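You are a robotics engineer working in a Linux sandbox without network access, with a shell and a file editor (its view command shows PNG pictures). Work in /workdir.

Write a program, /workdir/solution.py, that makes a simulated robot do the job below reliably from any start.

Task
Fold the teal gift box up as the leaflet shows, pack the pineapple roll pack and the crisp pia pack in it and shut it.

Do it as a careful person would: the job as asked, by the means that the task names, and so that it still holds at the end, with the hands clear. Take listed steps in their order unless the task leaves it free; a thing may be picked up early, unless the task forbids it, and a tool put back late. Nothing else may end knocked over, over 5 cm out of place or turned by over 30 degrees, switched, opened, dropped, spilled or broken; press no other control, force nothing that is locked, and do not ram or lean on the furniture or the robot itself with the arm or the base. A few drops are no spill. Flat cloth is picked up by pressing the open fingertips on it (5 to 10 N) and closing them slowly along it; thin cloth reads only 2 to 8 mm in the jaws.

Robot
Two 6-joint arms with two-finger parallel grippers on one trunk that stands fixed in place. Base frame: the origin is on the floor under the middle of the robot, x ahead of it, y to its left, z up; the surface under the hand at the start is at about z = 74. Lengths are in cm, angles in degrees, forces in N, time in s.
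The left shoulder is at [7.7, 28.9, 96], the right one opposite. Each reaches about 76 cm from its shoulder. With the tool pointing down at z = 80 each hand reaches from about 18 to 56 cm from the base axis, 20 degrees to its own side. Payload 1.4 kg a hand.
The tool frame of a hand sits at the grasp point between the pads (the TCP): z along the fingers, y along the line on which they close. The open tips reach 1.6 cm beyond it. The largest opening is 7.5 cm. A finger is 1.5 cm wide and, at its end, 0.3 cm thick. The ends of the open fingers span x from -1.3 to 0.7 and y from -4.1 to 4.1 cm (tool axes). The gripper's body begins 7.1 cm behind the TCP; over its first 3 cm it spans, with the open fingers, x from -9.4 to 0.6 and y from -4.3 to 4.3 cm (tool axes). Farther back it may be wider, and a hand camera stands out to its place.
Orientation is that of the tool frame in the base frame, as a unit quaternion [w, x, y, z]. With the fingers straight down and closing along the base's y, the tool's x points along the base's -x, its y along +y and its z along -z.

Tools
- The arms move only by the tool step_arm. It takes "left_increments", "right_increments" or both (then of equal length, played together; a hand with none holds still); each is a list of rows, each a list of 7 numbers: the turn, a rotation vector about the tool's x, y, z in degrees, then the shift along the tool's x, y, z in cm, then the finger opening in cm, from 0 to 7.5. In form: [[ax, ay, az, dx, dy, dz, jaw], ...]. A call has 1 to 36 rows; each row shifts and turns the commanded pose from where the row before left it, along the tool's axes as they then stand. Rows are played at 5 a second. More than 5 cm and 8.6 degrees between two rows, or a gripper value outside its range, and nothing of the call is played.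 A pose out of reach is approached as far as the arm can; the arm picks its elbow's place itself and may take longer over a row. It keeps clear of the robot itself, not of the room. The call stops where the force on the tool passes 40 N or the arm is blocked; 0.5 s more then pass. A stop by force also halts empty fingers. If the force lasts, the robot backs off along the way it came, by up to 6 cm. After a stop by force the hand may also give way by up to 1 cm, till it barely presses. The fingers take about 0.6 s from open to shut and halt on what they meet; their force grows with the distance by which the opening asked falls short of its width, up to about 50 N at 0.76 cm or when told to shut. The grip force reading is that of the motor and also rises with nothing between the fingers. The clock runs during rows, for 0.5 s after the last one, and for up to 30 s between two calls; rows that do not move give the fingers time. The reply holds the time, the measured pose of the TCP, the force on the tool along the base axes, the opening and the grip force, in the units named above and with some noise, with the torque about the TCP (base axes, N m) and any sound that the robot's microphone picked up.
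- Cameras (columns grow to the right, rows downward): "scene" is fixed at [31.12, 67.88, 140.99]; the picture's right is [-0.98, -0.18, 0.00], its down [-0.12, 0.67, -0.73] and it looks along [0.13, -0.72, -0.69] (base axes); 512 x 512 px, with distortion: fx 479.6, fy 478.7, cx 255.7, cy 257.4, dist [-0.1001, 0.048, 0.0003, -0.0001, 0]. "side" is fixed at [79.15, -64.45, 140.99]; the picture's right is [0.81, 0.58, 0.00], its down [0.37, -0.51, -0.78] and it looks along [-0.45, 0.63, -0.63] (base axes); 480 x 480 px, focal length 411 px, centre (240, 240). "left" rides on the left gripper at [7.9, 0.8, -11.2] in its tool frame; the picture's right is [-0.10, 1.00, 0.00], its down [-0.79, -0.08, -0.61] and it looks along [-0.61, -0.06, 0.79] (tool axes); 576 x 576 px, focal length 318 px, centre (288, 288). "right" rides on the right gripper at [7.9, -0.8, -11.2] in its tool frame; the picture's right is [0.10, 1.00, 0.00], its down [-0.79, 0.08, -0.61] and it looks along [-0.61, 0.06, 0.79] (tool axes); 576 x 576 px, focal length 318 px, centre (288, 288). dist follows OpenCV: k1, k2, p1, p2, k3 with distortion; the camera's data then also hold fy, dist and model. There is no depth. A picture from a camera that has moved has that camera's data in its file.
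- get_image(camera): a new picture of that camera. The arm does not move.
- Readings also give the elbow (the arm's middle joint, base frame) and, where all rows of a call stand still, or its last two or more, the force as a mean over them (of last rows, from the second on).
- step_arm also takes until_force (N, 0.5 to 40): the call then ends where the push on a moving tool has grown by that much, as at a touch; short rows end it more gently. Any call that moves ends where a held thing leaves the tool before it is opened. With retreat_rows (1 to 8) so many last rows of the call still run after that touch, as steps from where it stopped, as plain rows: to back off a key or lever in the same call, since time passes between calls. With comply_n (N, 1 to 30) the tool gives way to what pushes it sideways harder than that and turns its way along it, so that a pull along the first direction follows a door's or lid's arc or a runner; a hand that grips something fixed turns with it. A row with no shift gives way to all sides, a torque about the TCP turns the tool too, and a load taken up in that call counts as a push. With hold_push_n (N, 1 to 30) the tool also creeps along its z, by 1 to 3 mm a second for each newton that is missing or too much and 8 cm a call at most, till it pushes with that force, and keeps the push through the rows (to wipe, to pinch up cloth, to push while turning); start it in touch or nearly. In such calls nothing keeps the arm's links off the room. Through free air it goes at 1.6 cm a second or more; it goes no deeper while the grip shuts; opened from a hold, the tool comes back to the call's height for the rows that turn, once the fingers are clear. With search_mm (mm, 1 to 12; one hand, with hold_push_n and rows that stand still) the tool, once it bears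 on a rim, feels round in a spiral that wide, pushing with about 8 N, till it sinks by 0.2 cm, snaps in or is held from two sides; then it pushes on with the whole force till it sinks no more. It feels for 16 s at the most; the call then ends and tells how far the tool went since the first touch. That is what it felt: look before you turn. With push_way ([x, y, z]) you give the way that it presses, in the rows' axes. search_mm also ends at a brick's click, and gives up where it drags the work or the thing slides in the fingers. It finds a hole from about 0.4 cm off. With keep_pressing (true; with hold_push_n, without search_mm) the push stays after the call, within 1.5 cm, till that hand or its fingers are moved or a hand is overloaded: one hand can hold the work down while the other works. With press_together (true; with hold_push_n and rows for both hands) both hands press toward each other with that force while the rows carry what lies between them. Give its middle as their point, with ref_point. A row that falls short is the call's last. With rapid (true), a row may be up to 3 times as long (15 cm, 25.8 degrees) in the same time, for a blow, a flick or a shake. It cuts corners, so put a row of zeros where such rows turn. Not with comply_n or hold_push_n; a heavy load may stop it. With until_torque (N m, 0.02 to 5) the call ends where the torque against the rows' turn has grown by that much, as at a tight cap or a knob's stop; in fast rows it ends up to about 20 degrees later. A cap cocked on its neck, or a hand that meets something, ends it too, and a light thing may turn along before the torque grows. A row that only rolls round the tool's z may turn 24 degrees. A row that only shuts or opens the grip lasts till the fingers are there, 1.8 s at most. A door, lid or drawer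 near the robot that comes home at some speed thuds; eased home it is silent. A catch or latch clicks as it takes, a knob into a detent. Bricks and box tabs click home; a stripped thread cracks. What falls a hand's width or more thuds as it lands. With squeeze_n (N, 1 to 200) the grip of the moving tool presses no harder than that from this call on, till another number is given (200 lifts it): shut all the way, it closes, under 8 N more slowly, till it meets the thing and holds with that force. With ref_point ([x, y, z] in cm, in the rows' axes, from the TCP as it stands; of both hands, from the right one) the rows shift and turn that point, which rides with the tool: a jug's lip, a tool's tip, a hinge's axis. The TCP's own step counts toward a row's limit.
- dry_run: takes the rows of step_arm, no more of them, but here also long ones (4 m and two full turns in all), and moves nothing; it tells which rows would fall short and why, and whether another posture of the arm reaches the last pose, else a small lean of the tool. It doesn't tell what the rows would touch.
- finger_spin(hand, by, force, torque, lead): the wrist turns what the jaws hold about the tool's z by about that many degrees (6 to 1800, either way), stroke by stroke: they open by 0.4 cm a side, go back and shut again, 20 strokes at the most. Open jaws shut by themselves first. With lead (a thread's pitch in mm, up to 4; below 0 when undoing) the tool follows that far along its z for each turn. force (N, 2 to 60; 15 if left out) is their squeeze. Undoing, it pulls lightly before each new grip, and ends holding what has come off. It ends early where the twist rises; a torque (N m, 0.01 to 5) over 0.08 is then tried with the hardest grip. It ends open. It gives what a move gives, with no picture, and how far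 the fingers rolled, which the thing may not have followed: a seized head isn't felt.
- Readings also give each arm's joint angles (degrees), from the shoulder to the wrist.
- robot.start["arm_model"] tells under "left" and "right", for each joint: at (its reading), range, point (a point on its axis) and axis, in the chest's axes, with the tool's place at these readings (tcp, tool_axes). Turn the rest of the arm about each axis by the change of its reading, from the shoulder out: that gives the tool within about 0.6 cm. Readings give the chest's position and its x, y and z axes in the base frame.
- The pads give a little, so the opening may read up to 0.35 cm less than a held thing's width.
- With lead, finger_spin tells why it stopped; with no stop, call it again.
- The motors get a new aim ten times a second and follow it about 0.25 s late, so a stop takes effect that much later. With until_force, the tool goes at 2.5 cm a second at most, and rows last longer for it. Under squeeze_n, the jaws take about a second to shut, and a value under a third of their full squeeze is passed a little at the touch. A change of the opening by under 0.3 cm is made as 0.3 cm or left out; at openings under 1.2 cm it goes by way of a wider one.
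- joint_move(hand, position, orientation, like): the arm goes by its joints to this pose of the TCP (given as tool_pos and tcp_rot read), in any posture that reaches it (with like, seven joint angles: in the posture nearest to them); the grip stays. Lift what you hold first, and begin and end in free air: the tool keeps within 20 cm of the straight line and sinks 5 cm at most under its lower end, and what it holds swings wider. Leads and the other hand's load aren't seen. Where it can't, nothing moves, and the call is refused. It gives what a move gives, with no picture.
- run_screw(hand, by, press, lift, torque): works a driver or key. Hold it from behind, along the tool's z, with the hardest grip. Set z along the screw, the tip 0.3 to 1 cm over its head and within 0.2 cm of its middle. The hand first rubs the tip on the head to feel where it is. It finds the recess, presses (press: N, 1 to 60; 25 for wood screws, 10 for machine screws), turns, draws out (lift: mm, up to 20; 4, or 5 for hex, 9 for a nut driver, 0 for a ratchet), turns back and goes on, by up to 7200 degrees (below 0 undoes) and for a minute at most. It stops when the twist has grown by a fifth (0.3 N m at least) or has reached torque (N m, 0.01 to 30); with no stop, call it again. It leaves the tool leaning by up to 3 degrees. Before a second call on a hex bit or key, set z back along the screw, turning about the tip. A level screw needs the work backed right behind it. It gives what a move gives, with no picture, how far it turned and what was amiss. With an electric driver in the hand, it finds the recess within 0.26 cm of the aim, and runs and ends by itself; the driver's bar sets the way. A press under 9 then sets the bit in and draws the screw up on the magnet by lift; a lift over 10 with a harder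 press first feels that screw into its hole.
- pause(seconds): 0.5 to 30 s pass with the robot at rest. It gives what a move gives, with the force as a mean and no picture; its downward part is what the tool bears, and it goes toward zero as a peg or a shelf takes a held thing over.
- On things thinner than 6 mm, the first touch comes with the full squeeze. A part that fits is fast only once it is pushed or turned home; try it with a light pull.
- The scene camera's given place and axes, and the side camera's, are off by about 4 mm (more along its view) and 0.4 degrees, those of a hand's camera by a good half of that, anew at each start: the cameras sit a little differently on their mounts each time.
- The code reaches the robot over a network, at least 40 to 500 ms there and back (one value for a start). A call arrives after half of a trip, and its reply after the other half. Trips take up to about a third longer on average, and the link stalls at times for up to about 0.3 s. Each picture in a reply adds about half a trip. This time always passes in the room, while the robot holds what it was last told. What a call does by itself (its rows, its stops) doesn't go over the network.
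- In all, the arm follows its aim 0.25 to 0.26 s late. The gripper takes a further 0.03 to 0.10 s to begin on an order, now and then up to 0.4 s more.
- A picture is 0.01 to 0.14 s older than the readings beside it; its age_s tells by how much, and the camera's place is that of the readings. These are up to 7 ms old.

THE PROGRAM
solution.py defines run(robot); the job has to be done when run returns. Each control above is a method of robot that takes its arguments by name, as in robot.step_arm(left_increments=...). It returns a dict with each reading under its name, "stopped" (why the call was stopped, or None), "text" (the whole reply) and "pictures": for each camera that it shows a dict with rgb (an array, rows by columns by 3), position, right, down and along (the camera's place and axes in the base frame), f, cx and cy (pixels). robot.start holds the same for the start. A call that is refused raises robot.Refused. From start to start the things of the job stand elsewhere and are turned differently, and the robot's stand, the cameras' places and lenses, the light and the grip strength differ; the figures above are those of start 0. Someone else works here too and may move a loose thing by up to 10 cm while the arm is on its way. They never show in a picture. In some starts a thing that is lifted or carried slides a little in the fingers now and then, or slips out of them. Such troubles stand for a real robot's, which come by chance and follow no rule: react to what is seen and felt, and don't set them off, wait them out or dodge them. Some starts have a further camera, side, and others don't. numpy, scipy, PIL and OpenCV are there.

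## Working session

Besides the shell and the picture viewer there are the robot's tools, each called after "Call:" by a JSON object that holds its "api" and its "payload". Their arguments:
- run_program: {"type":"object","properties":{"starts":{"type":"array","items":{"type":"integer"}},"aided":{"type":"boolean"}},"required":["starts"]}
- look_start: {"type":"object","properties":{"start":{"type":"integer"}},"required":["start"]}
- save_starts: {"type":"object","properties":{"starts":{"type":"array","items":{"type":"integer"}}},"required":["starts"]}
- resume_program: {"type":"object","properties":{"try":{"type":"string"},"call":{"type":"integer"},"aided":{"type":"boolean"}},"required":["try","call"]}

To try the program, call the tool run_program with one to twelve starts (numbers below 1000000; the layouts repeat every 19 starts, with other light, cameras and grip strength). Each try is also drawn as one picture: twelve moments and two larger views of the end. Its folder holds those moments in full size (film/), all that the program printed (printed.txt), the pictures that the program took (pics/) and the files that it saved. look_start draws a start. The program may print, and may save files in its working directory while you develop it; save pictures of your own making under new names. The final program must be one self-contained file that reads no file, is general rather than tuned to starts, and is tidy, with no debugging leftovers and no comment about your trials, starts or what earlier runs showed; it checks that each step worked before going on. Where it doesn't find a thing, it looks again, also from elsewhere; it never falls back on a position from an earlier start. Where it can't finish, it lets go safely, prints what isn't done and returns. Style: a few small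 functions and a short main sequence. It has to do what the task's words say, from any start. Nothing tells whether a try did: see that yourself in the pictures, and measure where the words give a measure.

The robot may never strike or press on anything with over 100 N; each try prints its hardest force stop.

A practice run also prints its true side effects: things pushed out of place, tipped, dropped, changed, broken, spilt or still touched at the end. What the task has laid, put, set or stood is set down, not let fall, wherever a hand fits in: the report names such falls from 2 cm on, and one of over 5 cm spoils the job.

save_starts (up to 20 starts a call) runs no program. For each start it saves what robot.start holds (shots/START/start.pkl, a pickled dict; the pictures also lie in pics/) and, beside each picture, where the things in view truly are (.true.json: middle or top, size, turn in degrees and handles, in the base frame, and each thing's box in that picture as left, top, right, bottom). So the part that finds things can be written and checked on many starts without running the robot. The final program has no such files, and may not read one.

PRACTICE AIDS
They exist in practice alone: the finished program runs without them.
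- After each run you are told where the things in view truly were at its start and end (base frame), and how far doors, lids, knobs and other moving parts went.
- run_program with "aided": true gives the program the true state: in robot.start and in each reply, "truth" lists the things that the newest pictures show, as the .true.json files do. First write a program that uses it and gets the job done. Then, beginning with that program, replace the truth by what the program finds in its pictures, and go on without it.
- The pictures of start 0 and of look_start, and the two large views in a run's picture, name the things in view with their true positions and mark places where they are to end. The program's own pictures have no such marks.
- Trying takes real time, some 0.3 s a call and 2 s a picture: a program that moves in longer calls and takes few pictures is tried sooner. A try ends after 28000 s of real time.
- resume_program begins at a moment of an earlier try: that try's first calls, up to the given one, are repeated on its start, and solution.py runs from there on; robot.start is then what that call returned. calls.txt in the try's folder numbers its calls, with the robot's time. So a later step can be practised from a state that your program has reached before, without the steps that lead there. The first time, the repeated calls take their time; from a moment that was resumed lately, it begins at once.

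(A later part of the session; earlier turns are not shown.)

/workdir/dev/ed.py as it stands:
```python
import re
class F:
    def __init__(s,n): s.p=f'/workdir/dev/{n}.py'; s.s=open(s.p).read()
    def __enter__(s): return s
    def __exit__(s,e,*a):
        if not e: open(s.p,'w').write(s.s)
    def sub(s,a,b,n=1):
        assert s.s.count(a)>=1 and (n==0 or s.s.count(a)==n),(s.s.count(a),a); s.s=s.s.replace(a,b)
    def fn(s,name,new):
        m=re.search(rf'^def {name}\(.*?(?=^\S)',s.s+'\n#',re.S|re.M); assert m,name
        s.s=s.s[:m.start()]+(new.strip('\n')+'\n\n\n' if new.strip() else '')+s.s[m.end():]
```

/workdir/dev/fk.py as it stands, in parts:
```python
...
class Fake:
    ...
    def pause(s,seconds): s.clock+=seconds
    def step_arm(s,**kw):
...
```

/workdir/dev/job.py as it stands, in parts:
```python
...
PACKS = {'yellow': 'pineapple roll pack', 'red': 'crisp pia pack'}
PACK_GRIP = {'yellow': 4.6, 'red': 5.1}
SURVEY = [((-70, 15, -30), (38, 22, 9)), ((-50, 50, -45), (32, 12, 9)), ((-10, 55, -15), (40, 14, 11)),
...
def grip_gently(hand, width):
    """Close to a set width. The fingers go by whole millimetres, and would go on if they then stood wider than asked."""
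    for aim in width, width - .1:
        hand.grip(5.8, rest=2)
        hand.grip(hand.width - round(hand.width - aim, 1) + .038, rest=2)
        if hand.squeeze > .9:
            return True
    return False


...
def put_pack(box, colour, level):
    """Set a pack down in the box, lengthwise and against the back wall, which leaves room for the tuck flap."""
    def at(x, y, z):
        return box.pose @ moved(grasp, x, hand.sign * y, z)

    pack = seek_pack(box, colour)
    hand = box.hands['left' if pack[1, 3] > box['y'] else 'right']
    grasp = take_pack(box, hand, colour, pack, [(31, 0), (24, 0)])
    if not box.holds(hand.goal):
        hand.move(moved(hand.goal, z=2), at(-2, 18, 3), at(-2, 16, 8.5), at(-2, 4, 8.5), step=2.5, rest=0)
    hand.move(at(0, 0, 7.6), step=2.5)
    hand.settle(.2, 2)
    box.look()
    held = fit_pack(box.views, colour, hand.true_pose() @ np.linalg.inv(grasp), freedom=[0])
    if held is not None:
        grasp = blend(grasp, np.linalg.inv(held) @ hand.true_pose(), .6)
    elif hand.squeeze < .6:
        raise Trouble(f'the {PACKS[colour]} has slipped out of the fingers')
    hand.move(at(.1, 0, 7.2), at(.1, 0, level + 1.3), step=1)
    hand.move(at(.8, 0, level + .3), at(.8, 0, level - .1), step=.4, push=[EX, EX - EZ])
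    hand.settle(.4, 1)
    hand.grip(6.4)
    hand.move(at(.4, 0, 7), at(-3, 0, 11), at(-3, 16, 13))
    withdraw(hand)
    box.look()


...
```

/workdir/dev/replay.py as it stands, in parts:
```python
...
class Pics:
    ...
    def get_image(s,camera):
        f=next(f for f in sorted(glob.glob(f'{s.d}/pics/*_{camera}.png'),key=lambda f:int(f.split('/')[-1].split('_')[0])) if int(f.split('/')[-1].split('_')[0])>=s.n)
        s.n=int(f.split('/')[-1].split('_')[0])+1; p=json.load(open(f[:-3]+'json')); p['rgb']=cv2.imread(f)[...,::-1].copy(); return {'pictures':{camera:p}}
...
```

```bash
cd /workdir; for s in 5 6 8 9 11 13 16 17; do echo "-- $s $(grep -h clamp runs/112_start$s/log.txt | grep -o '[LR] at.* w [0-9./]*' | sed -E 's/ at.* w [0-9.]*//' | sort -u| tr '\n' ' ')"; grep -E 'grip_gently:134|park:17[23]|put_pack:48[12]' runs/112_start$s/log.txt | grep -v '^!' | grep -v ' w 7' | sed -E 's/^ *([0-9]+) [0-9.]+ [a-z_<>]*:([0-9]+) /\1:\2 /; s/at .* w //; s/ F .*//' | tr '\n' ';'; echo; done
```

```text
-- 5 L/36 L/37 L/47 L/48 R/33 R/60 
46:134 R 5.14/3;47:172 R 5.14/2;48:173 R 5.14/3;63:134 L 4.64/2;65:172 L 4.64/3;66:173 L 4.64/2;
-- 6 L/36 L/37 L/53 L/57 L/59 R/31 R/49 R/56 R/59 R/60 
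47:134 R 5.14/2;48:172 R 5.14/2;49:173 R 5.14/3;65:134 L 4.54/3;66:172 L 4.54/2;67:173 L 4.54/2;487:134 L 4.63/0;490:134 L 4.56/1;491:481 L 4.56/1;492:482 L 4.56/1;518:134 R 5.14/3;520:481 R 5.14/2;522:481 R 5.14/3;523:482 R 5.14/3;
-- 8 L/43 L/49 L/50 R/30 R/31 R/50 
45:134 R 5.14/3;47:172 R 5.14/3;48:173 R 5.14/2;66:134 L 4.63/2;68:172 L 4.63/2;69:173 L 4.63/2;505:134 L 4.63/2;507:481 L 4.63/2;508:482 L 4.63/2;535:134 R 5.14/2;536:481 R 5.14/2;537:482 R 5.14/3;
-- 9 L/42 L/43 L/52 R/29 R/32 R/52 
47:134 R 5.14/2;48:172 R 5.14/2;49:173 R 5.16/2;66:134 L 4.64/2;68:172 L 4.64/2;69:173 L 4.64/2;490:134 L 4.62/2;492:481 L 4.62/2;493:482 L 4.62/2;519:134 R 5.12/3;520:481 R 5.12/2;521:482 R 5.12/3;
-- 11 L/47 L/48 L/50 R/31 R/46 R/50 
46:134 R 5.15/3;47:172 R 5.15/2;48:173 R 5.17/3;63:134 L 4.65/3;64:172 L 4.65/3;65:173 L 4.65/3;550:134 L 4.69/2;552:481 L 4.69/2;553:482 L 4.69/2;581:134 R 5.15/2;582:481 R 5.15/3;583:482 R 5.15/2;
-- 13 L/36 L/37 L/40 L/59 R/16 R/30 R/31 R/33 
48:134 R 5.13/2;49:172 R 5.13/3;50:173 R 5.13/3;65:134 L 4.52/4;67:134 L 4.52/3;68:172 L 4.52/3;69:173 L 4.52/4;
-- 16 L/32 L/34 L/54 R/33 R/54 
45:134 R 5.15/2;46:172 R 5.15/2;47:173 R 5.15/3;64:134 L 4.64/2;66:172 L 4.64/2;67:173 L 4.64/2;
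-- 17 L/34 L/54 L/55 R/28 R/31 R/52 R/54 R/55 
47:134 R 5.14/2;48:172 R 5.14/2;49:173 R 5.15/2;64:134 L 4.64/2;66:172 L 4.64/2;67:173 L 4.64/2;500:134 L 4.72/1;502:134 L 4.64/1;503:134 L 4.64/1;505:134 L 4.56/1;507:481 L 4.56/1;508:482 L 4.56/1;532:134 R 5.15/2;534:481 R 5.15/3;535:482 R 5.15/3;
```

```bash
cd /workdir && cat > solution.py <<'E'
def run(robot):
    W=[7.5]
    def g(j,n=2):
        r=robot.step_arm(left_increments=n*[[0,0,0,0,0,0,j]],squeeze_n=200); W[0]=r['left_width']
        print(f"{j:.2f}>{W[0]:.2f}/{r['left_gripper_force']:.1f}{'!' if r['stopped'] else ''}",end=' ')
    def to(a): g(W[0]-round(W[0]-a,1)+.038)
    for k in range(8):
        g(5.8)
        for a in 5.4,5.0,4.6: to(a)
        print()
    print('steps .3')
    for k in range(4):
        g(5.8)
        for a in 5.5,5.2,4.9,4.6: to(a)
        print()
    print('one go')
    for k in range(6):
        g(5.8); to(4.6); print()
E
```

```text
(no output)
```

Call:
{"api": "resume_program", "payload": {"try": "112_start6", "call": 63, "aided": true}}

```text
start 6: the program ran to its end; ended at 164 s after 64 calls; force stops 0; side effects: gift nastar broken; gift nastar is still touched; picture: runs/116_start6/film.png
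truly, at the start (base frame, cm): teal gift box middle [41.7, -7.7, 74.1], turned -83.0 degrees; pineapple roll pack middle [47.8, 19.1, 74.9], turned 153.0 degrees; teal gift box inside top [42.1, -7.7, 74.3], turned -83.0 degrees; crisp pia pack middle [57.2, -32.4, 74.9], turned -55.0 degrees; teal gift box left front ear middle [31.7, 1.8, 74.1], turned to -0.0 degrees (shut 90.0, open 0.0); teal gift box left wall top middle [40.0, 7.0, 74.1], turned to 0.0 degrees (shut 90.0, open 0.0); teal gift box left inner wall middle [39.6, 10.3, 74.1], turned to 0.0 degrees (shut 90.0, open 0.0); teal gift box left outer wall middle [40.4, 3.6, 74.1], turned to -0.0 degrees (shut 90.0, open 0.0); teal gift box front wall middle [32.9, -8.8, 74.1], turned to 0.0 degrees (shut 90.0, open 0.0); teal gift box left back ear middle [49.2, 3.9, 74.1], turned to 0.0 degrees (shut 90.0, open 0.0); teal gift box right front ear middle [34.2, -19.3, 74.1], turned to -0.0 degrees (shut 90.0, open 0.0); teal gift box back wall middle [50.6, -6.6, 74.1], turned to -0.0 degrees (shut 90.0, open 0.0); teal gift box right outer wall middle [43.1, -19.0, 74.1], turned to -0.0 degrees (shut 90.0, open 0.0); teal gift box left lid wing middle [58.3, 3.8, 74.1], turned to 0.0 degrees (shut 90.0, open 0.0); teal gift box right wall top middle [43.5, -22.4, 74.1], turned to 0.0 degrees (shut 90.0, open 0.0); teal gift box right back ear middle [51.8, -17.2, 74.1], turned to 0.0 degrees (shut 90.0, open 0.0)
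truly, at the end (base frame, cm): teal gift box middle [41.7, -7.7, 74.1], turned -83.0 degrees; pineapple roll pack middle [48.1, 19.1, 74.9], turned 153.0 degrees; teal gift box inside top [42.1, -7.7, 74.3], turned -83.0 degrees; crisp pia pack middle [37.8, -39.7, 74.9], turned 0.0 degrees; teal gift box left inner wall middle [39.6, 10.3, 74.1], turned to 0.0 degrees (shut 90.0, open 0.0); teal gift box left wall top middle [40.0, 7.0, 74.1], turned to 0.0 degrees (shut 90.0, open 0.0); teal gift box left back ear middle [49.2, 3.9, 74.1], turned to 0.0 degrees (shut 90.0, open 0.0); teal gift box left outer wall middle [40.4, 3.6, 74.1], turned to -0.0 degrees (shut 90.0, open 0.0); teal gift box left lid wing middle [58.3, 3.8, 74.1], turned to 0.0 degrees (shut 90.0, open 0.0); teal gift box left front ear middle [31.7, 1.8, 74.1], turned to -0.0 degrees (shut 90.0, open 0.0); teal gift box right front ear middle [34.2, -19.3, 74.1], turned to -0.0 degrees (shut 90.0, open 0.0); teal gift box right wall top middle [43.5, -22.4, 74.1], turned to 0.0 degrees (shut 90.0, open 0.0); teal gift box right inner wall middle [43.9, -25.7, 74.1], turned to 0.0 degrees (shut 90.0, open 0.0); teal gift box right outer wall middle [43.1, -19.0, 74.1], turned to -0.0 degrees (shut 90.0, open 0.0); teal gift box back wall middle [50.6, -6.6, 74.1], turned to -0.0 degrees (shut 90.0, open 0.0); teal gift box lid middle [59.4, -5.6, 74.1], turned to -0.0 degrees (shut 90.0, open 0.0)
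truly, parts that move: teal gift box left front ear turns from 90 (shut) to 0 (open) degrees: -0 at the start, -0 to -0 on the way, -0 at the end; teal gift box left wall top turns from 90 (shut) to 0 (open) degrees: 0 at the start, 0 to 0 on the way, 0 at the end; teal gift box left inner wall turns from 90 (shut) to 0 (open) degrees: 0 at the start, 0 to 0 on the way, 0 at the end; teal gift box left outer wall turns from 90 (shut) to 0 (open) degrees: -0 at the start, -0 to -0 on the way, -0 at the end; teal gift box front wall turns from 90 (shut) to 0 (open) degrees: 0 at the start, 0 to 0 on the way, 0 at the end; teal gift box left back ear turns from 90 (shut) to 0 (open) degrees: 0 at the start, 0 to 0 on the way, 0 at the end; teal gift box right front ear turns from 90 (shut) to 0 (open) degrees: -0 at the start, -0 to -0 on the way, -0 at the end; teal gift box back wall turns from 90 (shut) to 0 (open) degrees: -0 at the start, -0 to -0 on the way, -0 at the end
5.80>5.81/0.1 5.45>5.40/0.0 5.04>5.02/0.9 4.66>4.63/1.1 
5.80>5.83/0.1 5.47>5.45/0.0 4.99>4.94/0.1 4.68>4.66/1.0 
5.80>5.76/0.0 5.40>5.35/0.0 5.09>5.06/0.1 4.60>4.58/1.4 
5.80>5.78/0.1 5.42>5.40/0.0 5.04>5.09/0.1 4.63>4.61/0.4 
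5.80>5.81/0.0 5.45>5.40/0.0 5.04>5.02/0.0 4.66>4.44/1.6 
5.80>5.83/0.0 5.47>5.45/0.0 4.99>4.94/0.2 4.68>4.66/0.6 
5.80>5.76/0.2 5.40>5.35/0.0 5.09>5.04/0.1 4.68>4.66/0.4 
5.80>5.76/0.0 5.40>5.38/0.0 5.02>5.06/0.1 4.60>4.58/1.1 
steps .3
5.80>5.78/0.0 5.52>5.50/0.0 5.24>5.18/0.0 4.92>4.90/0.1 4.64>4.61/1.3 
5.80>5.81/0.1 5.55>5.52/0.1 5.26>5.21/0.0 4.95>4.92/0.0 4.66>4.63/0.9 
5.80>5.83/0.2 5.57>5.52/0.1 5.26>5.23/0.1 4.97>4.92/0.1 4.66>4.63/0.1 
5.80>5.83/0.1 5.57>5.54/0.0 5.28>5.23/0.0 4.97>4.94/0.1 4.68>4.66/1.0 
one go
5.80>5.76/0.0 4.60>4.56/0.3 
5.80>5.76/0.1 4.60>4.58/0.4 
5.80>5.78/0.2 4.62>4.58/0.7 
5.80>5.81/0.1 4.65>4.75/0.1 
5.80>5.86/0.0 4.60>4.44/1.2 
5.80>5.86/0.1 4.60>4.44/1.0
```

```bash
cd /workdir && cat > solution.py <<'E'
def run(robot):
    W=[7.5]
    def g(j,n=2):
        r=robot.step_arm(left_increments=n*[[0,0,0,0,0,0,j]],squeeze_n=200); W[0]=r['left_width']
        print(f"{j:.2f}>{W[0]:.2f}/{r['left_gripper_force']:.1f}{'!' if r['stopped'] else ''}",end=' ')
    def to(a): g(W[0]-round(W[0]-a,1)+.038)
    def hold():
        for i in range(3):
            r=robot.pause(seconds=1.5); print(f"({r['left_width']:.2f}/{r['left_gripper_force']:.1f})",end=' ')
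    robot.get_image(camera='left')
    for last in 5.1,5.0,4.9,5.0,4.8,5.0,4.9,4.7,5.0,4.9,4.8:
        g(last+.95)
        for a in .6,.3,0: to(last+a)
        hold(); print()
        if last==4.7: robot.get_image(camera='left')
E
```

```text
(no output)
```

Call:
{"api": "resume_program", "payload": {"try": "112_start6", "call": 63}}

```text
start 6: the program ran to its end; ended at 212 s after 79 calls; force stops 0; side effects: gift nastar broken; gift nastar is still touched; picture: runs/117_start6/film.png
truly, at the start (base frame, cm): teal gift box middle [41.7, -7.7, 74.1], turned -83.0 degrees; pineapple roll pack middle [47.8, 19.1, 74.9], turned 153.0 degrees; teal gift box inside top [42.1, -7.7, 74.3], turned -83.0 degrees; crisp pia pack middle [57.2, -32.4, 74.9], turned -55.0 degrees; teal gift box left front ear middle [31.7, 1.8, 74.1], turned to -0.0 degrees (shut 90.0, open 0.0); teal gift box left wall top middle [40.0, 7.0, 74.1], turned to 0.0 degrees (shut 90.0, open 0.0); teal gift box left inner wall middle [39.6, 10.3, 74.1], turned to 0.0 degrees (shut 90.0, open 0.0); teal gift box left outer wall middle [40.4, 3.6, 74.1], turned to -0.0 degrees (shut 90.0, open 0.0); teal gift box front wall middle [32.9, -8.8, 74.1], turned to 0.0 degrees (shut 90.0, open 0.0); teal gift box left back ear middle [49.2, 3.9, 74.1], turned to 0.0 degrees (shut 90.0, open 0.0); teal gift box right front ear middle [34.2, -19.3, 74.1], turned to -0.0 degrees (shut 90.0, open 0.0); teal gift box back wall middle [50.6, -6.6, 74.1], turned to -0.0 degrees (shut 90.0, open 0.0); teal gift box right outer wall middle [43.1, -19.0, 74.1], turned to -0.0 degrees (shut 90.0, open 0.0); teal gift box left lid wing middle [58.3, 3.8, 74.1], turned to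 0.0 degrees (shut 90.0, open 0.0); teal gift box right wall top middle [43.5, -22.4, 74.1], turned to 0.0 degrees (shut 90.0, open 0.0); teal gift box right back ear middle [51.8, -17.2, 74.1], turned to 0.0 degrees (shut 90.0, open 0.0)
truly, at the end (base frame, cm): teal gift box middle [41.7, -7.7, 74.1], turned -83.0 degrees; pineapple roll pack middle [48.0, 19.2, 74.9], turned 153.0 degrees; teal gift box inside top [42.1, -7.7, 74.3], turned -83.0 degrees; crisp pia pack middle [37.8, -39.7, 74.9], turned 0.0 degrees; teal gift box left inner wall middle [39.6, 10.3, 74.1], turned to 0.0 degrees (shut 90.0, open 0.0); teal gift box left wall top middle [40.0, 7.0, 74.1], turned to 0.0 degrees (shut 90.0, open 0.0); teal gift box left back ear middle [49.2, 3.9, 74.1], turned to 0.0 degrees (shut 90.0, open 0.0); teal gift box left outer wall middle [40.4, 3.6, 74.1], turned to -0.0 degrees (shut 90.0, open 0.0); teal gift box left lid wing middle [58.3, 3.8, 74.1], turned to 0.0 degrees (shut 90.0, open 0.0); teal gift box left front ear middle [31.7, 1.8, 74.1], turned to -0.0 degrees (shut 90.0, open 0.0); teal gift box right front ear middle [34.2, -19.3, 74.1], turned to -0.0 degrees (shut 90.0, open 0.0); teal gift box right wall top middle [43.5, -22.4, 74.1], turned to 0.0 degrees (shut 90.0, open 0.0); teal gift box right inner wall middle [43.9, -25.7, 74.1], turned to 0.0 degrees (shut 90.0, open 0.0); teal gift box right outer wall middle [43.1, -19.0, 74.1], turned to -0.0 degrees (shut 90.0, open 0.0); teal gift box back wall middle [50.6, -6.6, 74.1], turned to -0.0 degrees (shut 90.0, open 0.0); teal gift box lid middle [59.4, -5.6, 74.1], turned to -0.0 degrees (shut 90.0, open 0.0)
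truly, parts that move: teal gift box left front ear turns from 90 (shut) to 0 (open) degrees: -0 at the start, -0 to -0 on the way, -0 at the end; teal gift box left wall top turns from 90 (shut) to 0 (open) degrees: 0 at the start, 0 to 0 on the way, 0 at the end; teal gift box left inner wall turns from 90 (shut) to 0 (open) degrees: 0 at the start, 0 to 0 on the way, 0 at the end; teal gift box left outer wall turns from 90 (shut) to 0 (open) degrees: -0 at the start, -0 to -0 on the way, -0 at the end; teal gift box front wall turns from 90 (shut) to 0 (open) degrees: 0 at the start, 0 to 0 on the way, 0 at the end; teal gift box left back ear turns from 90 (shut) to 0 (open) degrees: 0 at the start, 0 to 0 on the way, 0 at the end; teal gift box right front ear turns from 90 (shut) to 0 (open) degrees: -0 at the start, -0 to -0 on the way, -0 at the end; teal gift box back wall turns from 90 (shut) to 0 (open) degrees: -0 at the start, -0 to -0 on the way, -0 at the end
6.05>6.10/0.1 5.74>5.71/0.0 5.45>5.40/0.1 5.14>5.11/0.6 (5.11/0.1) (5.11/0.7) (5.11/0.1) 
5.95>5.90/0.1 5.64>5.62/0.1 5.36>5.30/0.2 5.04>5.02/0.6 (5.02/0.4) (5.02/0.6) (5.02/0.6) 
5.85>5.83/0.1 5.57>5.52/0.1 5.26>5.23/0.0 4.97>4.85/1.1 (4.85/1.1) (4.85/1.7) (4.85/1.0) 
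5.95>5.95/0.0 5.59>5.54/0.2 5.38>5.54/0.0 5.08>5.06/1.9 (5.04/0.6) (5.06/1.0) (5.04/0.6) 
5.75>5.76/0.0 5.40>5.35/0.0 5.19>5.35/0.1 4.89>4.94/0.0 (4.87/1.0) (4.85/0.9) (4.87/0.9) 
5.95>5.98/0.0 5.62>5.57/0.1 5.31>5.28/0.1 5.02>4.97/0.2 (4.97/0.4) (4.97/0.2) (4.97/0.3) 
5.85>5.88/0.1 5.52>5.47/0.1 5.21>5.16/0.1 4.90>4.87/0.4 (4.90/1.1) (4.90/0.7) (4.90/0.7) 
5.65>5.69/0.0 5.33>5.28/0.1 5.02>4.99/0.0 4.73>4.70/1.9 (4.70/1.2) (4.70/0.5) (4.70/0.9) 
5.95>5.90/0.0 5.64>5.59/0.1 5.33>5.30/0.0 5.04>4.99/0.1 (4.99/0.0) (4.99/0.0) (4.99/0.1) 
5.85>5.81/0.1 5.55>5.50/0.0 5.24>5.21/0.1 4.95>4.90/0.0 (4.90/0.0) (4.90/0.0) (4.90/0.0) 
5.75>5.81/0.0 5.45>5.40/0.0 5.14>5.09/0.1 4.83>4.80/0.3 (4.80/0.7) (4.80/0.6) (4.80/0.8)
```

```bash
cd /workdir && ls runs/117_start6/pics | grep png | tail -5; dev/py - <<'E'
import cv2,glob,numpy as np
f=sorted(glob.glob('/workdir/runs/117_start6/pics/*left.png'))[-2:]
cv2.imwrite('/tmp/a.png',np.hstack([cv2.resize(cv2.imread(x)[60:400,130:470],None,fx=2,fy=2) for x in f]))
E
```

```text
079_left.png
149_left.png
```

View /tmp/a.png

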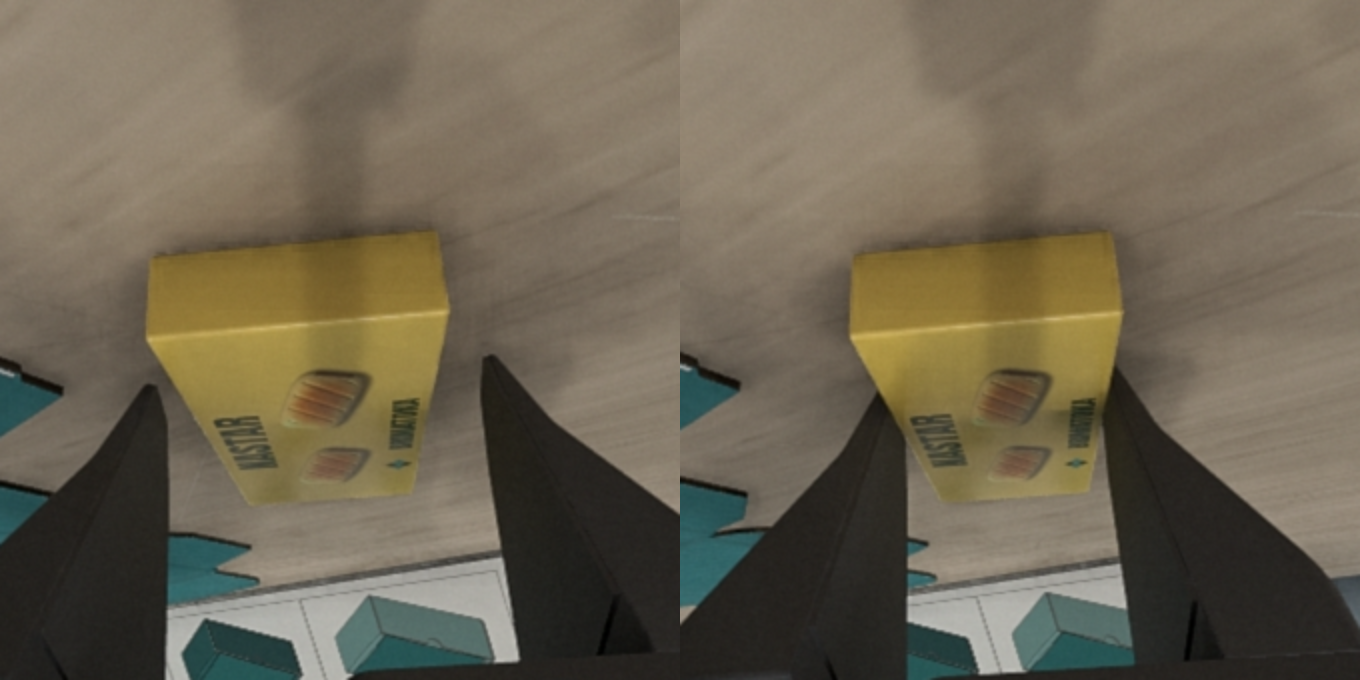

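```bash
cd /workdir && cat > solution.py <<'E'
import numpy as np
def run(robot):
    W=[7.5]
    def g(j,n=2,q=False):
        r=robot.step_arm(left_increments=n*[[0,0,0,0,0,0,j]],squeeze_n=200); W[:]=r['left_width'],j
        if not q: print(f"{j:.2f}>{W[0]:.2f}/{r['left_gripper_force']:.1f}{'!' if r['stopped'] else ''}",end=' ')
    def to(a): g(W[0]-round(W[0]-a,1)+.038)
    def hold():
        R=[robot.pause(seconds=.5) for i in range(5)]; print(f"({R[-1]['left_width']:.2f}/{np.mean([r['left_gripper_force'] for r in R]):.1f})",end=' ')
    def pk(): print([(t['centre'],t['tilt'],t['size']) for t in robot.get_image(camera="left")["truth"] if "pine" in t["name"]])
    g(5.8,q=1); to(5.0); hold(); pk()
    up=np.array([.5,0,-.86])
    robot.step_arm(left_increments=3*[[0,0,0,*(3*up),W[1]]]); pk()
    robot.step_arm(left_increments=3*[[0,0,0,0,3,0,W[1]]]+3*[[0,0,0,0,-3,0,W[1]]]); robot.pause(seconds=10); pk()
    robot.step_arm(left_increments=9*[[0,0,0,*(-up),W[1]]]); pk()
    for k in range(12):
        g(5.8,q=1); to(4.95); hold()
    pk()
E
```

```text
(no output)
```

Call:
{"api": "resume_program", "payload": {"try": "112_start6", "call": 63, "aided": true}}

```text
start 6: the program ran to its end; ended at 217 s after 100 calls; force stops 0; side effects: gift nastar is still touched; picture: runs/118_start6/film.png
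truly, at the start (base frame, cm): teal gift box middle [41.7, -7.7, 74.1], turned -83.0 degrees; pineapple roll pack middle [47.8, 19.1, 74.9], turned 153.0 degrees; teal gift box inside top [42.1, -7.7, 74.3], turned -83.0 degrees; crisp pia pack middle [57.2, -32.4, 74.9], turned -55.0 degrees; teal gift box left front ear middle [31.7, 1.8, 74.1], turned to -0.0 degrees (shut 90.0, open 0.0); teal gift box left wall top middle [40.0, 7.0, 74.1], turned to 0.0 degrees (shut 90.0, open 0.0); teal gift box left inner wall middle [39.6, 10.3, 74.1], turned to 0.0 degrees (shut 90.0, open 0.0); teal gift box left outer wall middle [40.4, 3.6, 74.1], turned to -0.0 degrees (shut 90.0, open 0.0); teal gift box front wall middle [32.9, -8.8, 74.1], turned to 0.0 degrees (shut 90.0, open 0.0); teal gift box left back ear middle [49.2, 3.9, 74.1], turned to 0.0 degrees (shut 90.0, open 0.0); teal gift box right front ear middle [34.2, -19.3, 74.1], turned to -0.0 degrees (shut 90.0, open 0.0); teal gift box back wall middle [50.6, -6.6, 74.1], turned to -0.0 degrees (shut 90.0, open 0.0); teal gift box right outer wall middle [43.1, -19.0, 74.1], turned to -0.0 degrees (shut 90.0, open 0.0); teal gift box left lid wing middle [58.3, 3.8, 74.1], turned to 0.0 degrees (shut 90.0, open 0.0); teal gift box right wall top middle [43.5, -22.4, 74.1], turned to 0.0 degrees (shut 90.0, open 0.0); teal gift box right back ear middle [51.8, -17.2, 74.1], turned to 0.0 degrees (shut 90.0, open 0.0)
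truly, at the end (base frame, cm): teal gift box middle [41.7, -7.7, 74.1], turned -83.0 degrees; pineapple roll pack middle [46.8, 19.3, 74.9], turned 153.0 degrees; teal gift box inside top [42.1, -7.7, 74.3], turned -83.0 degrees; crisp pia pack middle [37.8, -39.7, 74.9], turned 0.0 degrees; teal gift box left inner wall middle [39.6, 10.3, 74.1], turned to 0.0 degrees (shut 90.0, open 0.0); teal gift box left wall top middle [40.0, 7.0, 74.1], turned to 0.0 degrees (shut 90.0, open 0.0); teal gift box left back ear middle [49.2, 3.9, 74.1], turned to 0.0 degrees (shut 90.0, open 0.0); teal gift box left outer wall middle [40.4, 3.6, 74.1], turned to -0.0 degrees (shut 90.0, open 0.0); teal gift box left lid wing middle [58.3, 3.8, 74.1], turned to 0.0 degrees (shut 90.0, open 0.0); teal gift box left front ear middle [31.7, 1.8, 74.1], turned to -0.0 degrees (shut 90.0, open 0.0); teal gift box right front ear middle [34.2, -19.3, 74.1], turned to -0.0 degrees (shut 90.0, open 0.0); teal gift box right wall top middle [43.5, -22.4, 74.1], turned to 0.0 degrees (shut 90.0, open 0.0); teal gift box right inner wall middle [43.9, -25.7, 74.1], turned to 0.0 degrees (shut 90.0, open 0.0); teal gift box right outer wall middle [43.1, -19.0, 74.1], turned to -0.0 degrees (shut 90.0, open 0.0); teal gift box back wall middle [50.6, -6.6, 74.1], turned to -0.0 degrees (shut 90.0, open 0.0); teal gift box lid middle [59.4, -5.6, 74.1], turned to -0.0 degrees (shut 90.0, open 0.0)
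truly, parts that move: teal gift box left front ear turns from 90 (shut) to 0 (open) degrees: -0 at the start, -0 to -0 on the way, -0 at the end; teal gift box left wall top turns from 90 (shut) to 0 (open) degrees: 0 at the start, 0 to 0 on the way, 0 at the end; teal gift box left inner wall turns from 90 (shut) to 0 (open) degrees: 0 at the start, 0 to 0 on the way, 0 at the end; teal gift box left outer wall turns from 90 (shut) to 0 (open) degrees: -0 at the start, -0 to -0 on the way, -0 at the end; teal gift box front wall turns from 90 (shut) to 0 (open) degrees: 0 at the start, 0 to 0 on the way, 0 at the end; teal gift box left back ear turns from 90 (shut) to 0 (open) degrees: 0 at the start, 0 to 0 on the way, 0 at the end; teal gift box right front ear turns from 90 (shut) to 0 (open) degrees: -0 at the start, -0 to -0 on the way, -0 at the end; teal gift box back wall turns from 90 (shut) to 0 (open) degrees: -0 at the start, -0 to -0 on the way, -0 at the end
5.05>5.02/1.0 (5.02/1.1) [([47.9, 19.3, 74.9], 0, [10.0, 5.2, 1.8])]
[([40.5, 22.0, 77.5], 0, [10.0, 5.2, 1.8])]
[([40.1, 22.4, 77.2], 2, [10.0, 5.2, 1.8])]
[([46.7, 19.5, 74.9], 0, [10.0, 5.2, 1.8])]
4.95>4.92/1.3 (4.92/0.8) 4.95>4.92/1.2! (4.92/0.8) 4.97>4.94/1.1 (4.94/0.9) 4.97>4.80/1.3 (4.80/1.1) 4.95>4.92/1.1 (4.92/0.9) 4.97>4.92/0.8 (4.92/1.0) 4.97>4.94/1.0 (4.94/0.7) 4.97>4.87/0.7 (4.87/1.0) 5.02>4.99/0.7 (4.99/0.6) 5.02>4.99/1.0 (4.99/0.5) 5.02>5.02/1.0 (4.99/0.7) 4.95>4.92/1.2 (4.92/0.9) [([46.8, 19.3, 74.9], 0, [10.0, 5.2, 1.8])]
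```

```bash
cd /workdir && cat > solution.py <<'E'
import numpy as np
def run(robot):
    def g(j,n=2,q=False,s=200):
        r=robot.step_arm(left_increments=n*[[0,0,0,0,0,0,j]],squeeze_n=s)
        if not q: print(f"{r['left_width']:.2f}/{r['left_gripper_force']:.1f}{'!' if r['stopped'] else ''}",end=' ')
    def hold():
        R=[robot.pause(seconds=.5) for i in range(5)]; print(f"({R[-1]['left_width']:.2f}/{np.mean([r['left_gripper_force'] for r in R]):.1f})",end=' ')
    def pk(): print([(t['centre'],t['tilt'],t['size']) for t in robot.get_image(camera="left")["truth"] if "pine" in t["name"]])
    for k in range(12):
        g(5.8+k*.03,q=1); g(0,4,s=1.5); hold()
    pk()
E
```

```text
(no output)
```

Call:
{"api": "resume_program", "payload": {"try": "112_start6", "call": 63, "aided": true}}

```text
start 6: the program ran to its end; ended at 201 s after 85 calls; force stops 0; side effects: gift nastar is still touched; picture: runs/119_start6/film.png
truly, at the start (base frame, cm): teal gift box middle [41.7, -7.7, 74.1], turned -83.0 degrees; pineapple roll pack middle [47.8, 19.1, 74.9], turned 153.0 degrees; teal gift box inside top [42.1, -7.7, 74.3], turned -83.0 degrees; crisp pia pack middle [57.2, -32.4, 74.9], turned -55.0 degrees; teal gift box left front ear middle [31.7, 1.8, 74.1], turned to -0.0 degrees (shut 90.0, open 0.0); teal gift box left wall top middle [40.0, 7.0, 74.1], turned to 0.0 degrees (shut 90.0, open 0.0); teal gift box left inner wall middle [39.6, 10.3, 74.1], turned to 0.0 degrees (shut 90.0, open 0.0); teal gift box left outer wall middle [40.4, 3.6, 74.1], turned to -0.0 degrees (shut 90.0, open 0.0); teal gift box front wall middle [32.9, -8.8, 74.1], turned to 0.0 degrees (shut 90.0, open 0.0); teal gift box left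 back ear middle [49.2, 3.9, 74.1], turned to 0.0 degrees (shut 90.0, open 0.0); teal gift box right front ear middle [34.2, -19.3, 74.1], turned to -0.0 degrees (shut 90.0, open 0.0); teal gift box back wall middle [50.6, -6.6, 74.1], turned to -0.0 degrees (shut 90.0, open 0.0); teal gift box right outer wall middle [43.1, -19.0, 74.1], turned to -0.0 degrees (shut 90.0, open 0.0); teal gift box left lid wing middle [58.3, 3.8, 74.1], turned to 0.0 degrees (shut 90.0, open 0.0); teal gift box right wall top middle [43.5, -22.4, 74.1], turned to 0.0 degrees (shut 90.0, open 0.0); teal gift box right back ear middle [51.8, -17.2, 74.1], turned to 0.0 degrees (shut 90.0, open 0.0)
truly, at the end (base frame, cm): teal gift box middle [41.7, -7.7, 74.1], turned -83.0 degrees; pineapple roll pack middle [48.2, 19.1, 74.9], turned 153.0 degrees; teal gift box inside top [42.1, -7.7, 74.3], turned -83.0 degrees; crisp pia pack middle [37.8, -39.7, 74.9], turned 0.0 degrees; teal gift box left inner wall middle [39.6, 10.3, 74.1], turned to 0.0 degrees (shut 90.0, open 0.0); teal gift box left wall top middle [40.0, 7.0, 74.1], turned to 0.0 degrees (shut 90.0, open 0.0); teal gift box left back ear middle [49.2, 3.9, 74.1], turned to 0.0 degrees (shut 90.0, open 0.0); teal gift box left outer wall middle [40.4, 3.6, 74.1], turned to -0.0 degrees (shut 90.0, open 0.0); teal gift box left lid wing middle [58.3, 3.8, 74.1], turned to 0.0 degrees (shut 90.0, open 0.0); teal gift box left front ear middle [31.7, 1.8, 74.1], turned to -0.0 degrees (shut 90.0, open 0.0); teal gift box right front ear middle [34.2, -19.3, 74.1], turned to -0.0 degrees (shut 90.0, open 0.0); teal gift box right wall top middle [43.5, -22.4, 74.1], turned to 0.0 degrees (shut 90.0, open 0.0); teal gift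 box right inner wall middle [43.9, -25.7, 74.1], turned to 0.0 degrees (shut 90.0, open 0.0); teal gift box right outer wall middle [43.1, -19.0, 74.1], turned to -0.0 degrees (shut 90.0, open 0.0); teal gift box back wall middle [50.6, -6.6, 74.1], turned to -0.0 degrees (shut 90.0, open 0.0); teal gift box lid middle [59.4, -5.6, 74.1], turned to -0.0 degrees (shut 90.0, open 0.0)
truly, parts that move: teal gift box left front ear turns from 90 (shut) to 0 (open) degrees: -0 at the start, -0 to -0 on the way, -0 at the end; teal gift box left wall top turns from 90 (shut) to 0 (open) degrees: 0 at the start, 0 to 0 on the way, 0 at the end; teal gift box left inner wall turns from 90 (shut) to 0 (open) degrees: 0 at the start, 0 to 0 on the way, 0 at the end; teal gift box left outer wall turns from 90 (shut) to 0 (open) degrees: -0 at the start, -0 to -0 on the way, -0 at the end; teal gift box front wall turns from 90 (shut) to 0 (open) degrees: 0 at the start, 0 to 0 on the way, 0 at the end; teal gift box left back ear turns from 90 (shut) to 0 (open) degrees: 0 at the start, 0 to 0 on the way, 0 at the end; teal gift box right front ear turns from 90 (shut) to 0 (open) degrees: -0 at the start, -0 to -0 on the way, -0 at the end; teal gift box back wall turns from 90 (shut) to 0 (open) degrees: -0 at the start, -0 to -0 on the way, -0 at the end
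4.85/1.0 (4.82/0.9) 4.58/2.3 (4.58/2.1) 4.63/2.5 (4.63/1.9) 4.51/2.2 (4.51/2.5) 4.58/2.2 (4.58/2.3) 4.85/2.3 (4.85/1.6) 4.66/1.9 (4.66/1.7) 4.80/1.0 (4.80/1.7) 4.56/1.6 (4.56/2.2) 5.21/0.6 (5.21/1.0) 4.92/1.1 (4.56/2.4) 4.54/2.9 (4.54/2.4) [([48.2, 19.1, 74.9], 0, [10.0, 5.2, 1.8])]
```

```bash
cd /workdir
cat > /tmp/e.py <<'E'
from ed import *
with F('job') as f:
    f.sub("{'yellow': 4.6, 'red': 5.1}","{'yellow': 4.9, 'red': 5.1}")
    f.sub("if hand.squeeze > .9:","if hand.squeeze > .4:")
    f.sub("elif hand.squeeze < .6:","elif hand.squeeze < .3:")
E
dev/py /tmp/e.py; grep -h '^!' runs/11[012]_start*/log.txt runs/10[0-9]_start*/log.txt | grep -v 'held thing' | cut -c1-330; dev/lg 112 raise_walls | sed -n '/^--- 5/,/^--- 6/p'
```

```text
! #300 raise_walls>twist_wall:352 None ["right hand out of reach, approached as far as the arm can: row 1 (row 1: the arm can't take that pose from this posture; short by 0.0 cm and 4.0 degrees)"]
! #334 raise_walls>twist_wall:347 None ["right hand out of reach, approached as far as the arm can: row 1 (row 1: the arm can't take that pose from this posture; short by 0.0 cm and 3.0 degrees)"]
! #182 carry>slide:293 None ["left hand out of reach, approached as far as the arm can: row 1 (row 1: the arm can't take that pose from this posture; short by 0.0 cm and 4.0 degrees)"]
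! #184 carry>back_off:68 None ['left hand out of reach, approached as far as the arm can: row 2 (row 2: joint 4 at its end (1 is at the shoulder); short by 0.9 cm and 0.0 degrees)']
! #706 prep:6 stopped in row 2 (left hand): the force on the tool changed by as much as was asked; the commanded pose now lies on the row's line, as far along as the tool got []
! #708 prep:6 stopped in row 5 (right hand): the force on the tool changed by as much as was asked; the commanded pose now lies on the row's line, as far along as the tool got []
```

```bash
cd /workdir && grep -n "PACK_GRIP =\|hand.squeeze" dev/job.py; dev/ll 112 5 150 260
```

```text
5:PACK_GRIP = {'yellow': 4.9, 'red': 5.1}
135:        if hand.squeeze > .4:
488:    elif hand.squeeze < .3:
152 withdraw:52 L at [3.5 24.1 22.8] err [0.1 0.3 -0.2] w 7.46/0 F [-4 -1 -2] gap 0.4
153 lift_back:257 R at [-2.4 -4.3 1.3] err [-0.6 -0.3 0] w 6.01/0 F [1 0 2] gap 0.6
154 lift_back:258 R at [-1.5 -3.7 1.3] err [0.4 0.3 0] w 6.01/0 F [-3 -2 1] gap 0.7
155 lift_back:259 R at [-2.1 -4.4 0.2] err [-0.3 -0.4 0] w 6.01/0 F [-1 -2 22] gap 7.0
#156 lift_back:260 [29.3 1.4 -3] d[-0.2 -0.3 0] q0.91 LW=20
160 lift_back:261 L at [16.6 13.3 1.4] err [0.3 0.1 0.1] w 0.00/45 F [-3 0 2] gap 0.5
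161 lift_back:262 L at [16.8 13.2 0.5] err [0.5 0.1 0.1] w 0.00/45 F [-4 -1 2] gap 0.6
162 lift_back:263 L at [16.3 13 0.2] err [0 0 -0.2] w 0.00/45 F [1 1 1] gap 1.1
163 lift_back:263 L at [16.3 13 0.5] err [0.1 0 0.1] w 0.00/44 F [-3 -1 1] gap 0.7
164 lift_back:263 L at [16 12.9 0.3] err [-0.2 0 -0.1] w 0.00/44 F [2 1 1] gap 0.9
165 lift_back:264 L at [15.5 7.6 0.2] err [-0.2 0.4 -0.3] w 0.00/45 F [2 6 3] gap 1.2
166 lift_back:267 L at [5.8 7.1 9.4] err [0.9 0.3 -0.6] w 0.00/45 F [6 3 -1] gap 2.2
167 lift_back:268 L at [5.5 7.1 9.7] err [0.6 0.2 -0.3] w 0.00/45 F [6 3 -2] gap 3.2
168 lift_back:269 L at [15 14.4 5.5] err [0.6 0.4 0.3] w 0.00/45 F [-5 -2 2] gap 0.5
169 lift_back:270 R at [-1.7 -3.8 7.1] err [0.1 0.2 0.1] w 6.01/0 F [1 0 -2] gap 1.0
170 withdraw:52 L at [3.4 23.7 23.1] err [-0.1 -0.1 0.1] w 7.48/0 F [2 0 2] gap 0.8 R at [5.9 -26.3 23] err [-0.1 -0.2 0] w 7.50/0 F [-3 2 -2] gap 0.4
#171 lift_back:272 [29.4 1.3 -3.8] d[-0.2 -0.4 0.2] q0.90 B=40 LW=27.
175 slide:287 L at [14.1 13.6 8.3] err [0.3 0.1 0] w 6.47/0 F [-6 -1 2] gap 0.6
176 slide:288 L at [13.4 5.6 8.3] err [0 0.1 -0.6] w 6.47/0 F [6 1 -1] gap 1.3
177 slide:289 L at [13.3 5.5 8.7] err [0 0 -0.1] w 6.47/0 F [5 2 -2] gap 1.4
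178 clamp:57 L at [12.8 5.4 9.5] err [-0.5 -0.1 0.6] w 0.23/37 F [6 2 0] gap 0.8
179 slide:291 L at [18.8 5.3 9.7] err [-0.5 -0.1 0.9] w 0.23/36 F [-8 -1 2] gap 1.0
180 slide:292 L at [19.1 5.4 9.5] err [-0.2 0 0.7] w 0.23/37 F [-5 -1 4] gap 2.3
181 slide:292 L at [19.4 5.4 9.2] err [0.1 0 0.4] w 0.23/37 F [1 0 4] gap 2.7
182 slide:293 L at [19.4 5.4 9.3] err [0.1 -0.1 0.4] w 6.51/0 F [4 1 0] gap 2.8
! #182 slide:293 None ["left hand out of reach, approached as far as the arm can: row 1 (row 1: the arm can't take that pose from this posture; short by 0.0 cm and 4.0 degrees)"]
183 back_off:68 L at [19.5 5.5 9.9] err [0.1 0.1 0.6] w 7.50/0 F [-8 -1 1] gap 0.5
184 back_off:68 L at [20.5 9.1 12.4] err [0.6 0 -0.2] w 7.50/0 F [-2 -1 1] gap 0.7
! #184 back_off:68 None ['left hand out of reach, approached as far as the arm can: row 2 (row 2: joint 4 at its end (1 is at the shoulder); short by 0.9 cm and 0.0 degrees)']
185 withdraw:52 L at [3.4 23.8 23] err [0.4 -0.1 0] w 7.50/0 F [2 0 2] gap 1.1
186 back_off:71 L at [3.4 23.8 23] err [0.4 -0.1 0] w 7.50/0 F [2 -1 2] gap 1.1
#187 carry:299 [33.8 0.6 9.4] d[-0.2 -0.4 -0.6] q0.90 B=39 LW=16.
191 slide:287 L at [13.6 13 7.3] err [-0.3 -0.6 -0.8] w 6.51/0 F [-4 -2 1] gap 0.9
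192 slide:288 L at [13.1 4.8 7.8] err [-0.2 -0.8 -0.9] w 6.51/0 F [5 2 -2] gap 1.4
193 slide:289 L at [13.7 5.4 8.9] err [0.2 -0.1 0.2] w 6.51/0 F [0 -1 -2] gap 2.2
194 clamp:57 L at [13.3 5.4 9.6] err [-0.1 -0.1 0.9] w 0.25/36 F [1 0 0] gap 1.9
195 slide:291 L at [15.5 1.9 9.5] err [-0.5 -0.5 0.7] w 0.25/36 F [-8 0 2] gap 0.9
196 slide:292 L at [15.6 1.8 9.4] err [-0.4 -0.6 0.6] w 0.25/36 F [5 1 3] gap 1.0
197 slide:292 L at [15.5 1.8 9.3] err [-0.4 -0.6 0.5] w 0.25/36 F [4 -1 3] gap 1.9
198 slide:293 L at [16.6 2.3 7.4] err [0.6 0.1 -1.4] w 6.51/0 F [5 0 -1] gap 1.1
199 slide:294 L at [17.4 10 5.8] err [-0.7 -0.2 -1.9] w 6.51/0 F [5 0 -2] gap 2.5
200 withdraw:52 L at [4.4 23.9 22.5] err [0.3 -0.2 -0.5] w 7.50/0 F [1 1 0] gap 1.2
#201 slide:296 [34.3 -1.4 1.4] d[-0.2 -0.4 -0.6] q0.90 B=39 lid=4 LW=14.
205 slide:287 L at [13.7 12.9 7.8] err [-0.1 -0.6 -0.5] w 6.51/0 F [-6 -1 2] gap 0.5
206 slide:288 L at [13.3 5 7.8] err [0 -0.5 -1.1] w 6.51/0 F [7 1 -2] gap 1.9
207 slide:289 L at [13 5.1 9.3] err [-0.3 -0.4 0.4] w 6.51/0 F [3 0 -2] gap 1.6
208 clamp:57 L at [12.6 5.2 9.6] err [-0.7 -0.3 0.7] w 0.23/37 F [0 0 -1] gap 1.4
209 slide:291 L at [14.7 5.9 9.7] err [-0.2 -0.6 0.8] w 0.23/37 F [-7 -3 2] gap 1.4
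210 slide:292 L at [14.6 6.1 9.7] err [-0.3 -0.4 0.8] w 0.23/37 F [-7 -2 3] gap 2.2
211 slide:292 L at [15 6.3 9.3] err [0.1 -0.2 0.4] w 0.23/36 F [6 0 4] gap 2.0
212 slide:293 L at [15.2 7.1 8] err [0.3 0.6 -0.9] w 6.51/0 F [1 0 0] gap 1.0
213 slide:294 L at [15.1 14.5 6.3] err [-0.7 0 -1.8] w 6.51/0 F [7 1 -1] gap 2.3
214 withdraw:52 L at [0.8 26.1 22.9] err [0.4 -0.2 -0.1] w 7.50/0 F [1 0 2] gap 1.3
#215 slide:296 [34.9 -0.8 0.8] d[-0.2 -0.4 -0.2] q0.90 B=41 lid=4 LW=14.
219 lever:221 R at [-8.9 -3.3 7.2] err [-0.1 0.2 0] w 7.50/0 F [-2 -4 0] gap 0.9
#220 lever:222 [34.9 -0.7 0.7] d[-0.2 -0.3 -0.3] q0.90 B=41 lid=4 LW=14
224 lever:223 R at [-9 -3.5 1.3] err [-0.2 0 -0.1] w 7.50/0 F [1 1 1] gap 0.6
225 lever:224 R at [-8.7 -3.8 1.3] err [0.1 -0.3 -0.1] w 7.50/0 F [-2 -2 0] gap 0.4
226 lever:224 R at [-8.7 -3.3 1.5] err [0.1 0.2 0.1] w 7.50/0 F [-2 -3 0] gap 0.8
227 lever:224 R at [-8.7 -3.4 1.5] err [0.1 0.1 0.1] w 7.50/0 F [0 0 2] gap 0.8
228 lever:225 R at [-9.4 -4.3 -0.3] err [-0.6 -0.8 -0.5] w 7.48/0 F [-5 1 28] gap 6.5
229 lever:226 R at [-8.8 -4.1 0.2] err [-0.4 -0.6 -0.2] w 6.59/6 F [-6 0 26] gap 5.9
230 lever:227 R at [-7.6 -4.1 1.7] err [0.1 -0.6 -0.6] w 6.05/7 F [-6 0 24] gap 7.8
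231 lever:228 R at [-8.7 -3.2 9.6] err [-0.1 0.3 0.1] w 7.50/0 F [3 2 0] gap 0.3
#232 lever:229 [34.9 -0.7 0.8] d[-0.3 -0.3 -0.2] q0.90 F=16 B=41 lid=4 LW=14
236 lever:221 R at [-8.9 -3.4 7.2] err [-0.1 0.1 0] w 7.50/0 F [3 2 0] gap 0.4
#237 lever:222 [34.9 -0.7 0.8] d[-0.3 -0.3 -0.2] q0.90 F=16 B=41 lid=4 LW=14
241 lever:223 R at [-9.2 -3.6 1.4] err [-0.4 -0.1 0] w 7.50/0 F [0 0 1] gap 0.7
242 lever:224 R at [-8.7 -3.4 1.5] err [0.1 0.1 0.1] w 7.50/0 F [-2 -3 2] gap 1.0
243 lever:224 R at [-8.8 -3.6 1.4] err [0 -0.1 0] w 7.50/0 F [-2 -2 1] gap 0.6
244 lever:225 R at [-9.4 -4.4 -0.2] err [-0.6 -0.9 -0.4] w 7.46/0 F [-6 1 29] gap 6.7
245 lever:226 R at [-8.7 -4.2 0.2] err [-0.3 -0.7 -0.2] w 6.28/7 F [-5 0 26] gap 5.9
246 lever:227 R at [-7.6 -4.2 1.6] err [0.1 -0.7 -0.7] w 5.56/5 F [-5 0 24] gap 7.7
247 lever:228 R at [-8.7 -3.3 9.7] err [-0.1 0.2 0.2] w 7.48/0 F [3 2 0] gap 0.1
#248 lever:229 [35.1 -0.6 0.9] d[-0.2 -0.2 -0.1] q0.90 F=23 B=40 lid=4 LW=14
252 withdraw:52 R at [-1.6 -24.7 23.2] err [-0.2 -0.3 0.2] w 7.48/0 F [0 0 -3] gap 0.9
253 lever:221 R at [0.9 -17.9 7.3] err [-0.1 -0.1 0.1] w 7.48/0 F [-3 -2 0] gap 1.1
#254 lever:222 [35.1 -0.6 0.9] d[-0.2 -0.2 -0.1] q0.88 F=23 B=40 lid=4 LW=14.
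258 lever:223 R at [0.8 -18 1.5] err [-0.2 -0.2 0.1] w 7.48/0 F [0 0 2] gap 0.8
259 lever:224 R at [1.3 -17.8 1.5] err [0.3 0.1 0.1] w 7.48/0 F [-2 -1 2] gap 0.7
260 lever:224 R at [1.1 -17.8 1.4] err [0.1 0.1 0] w 7.48/0 F [2 1 -1] gap 0.1
```

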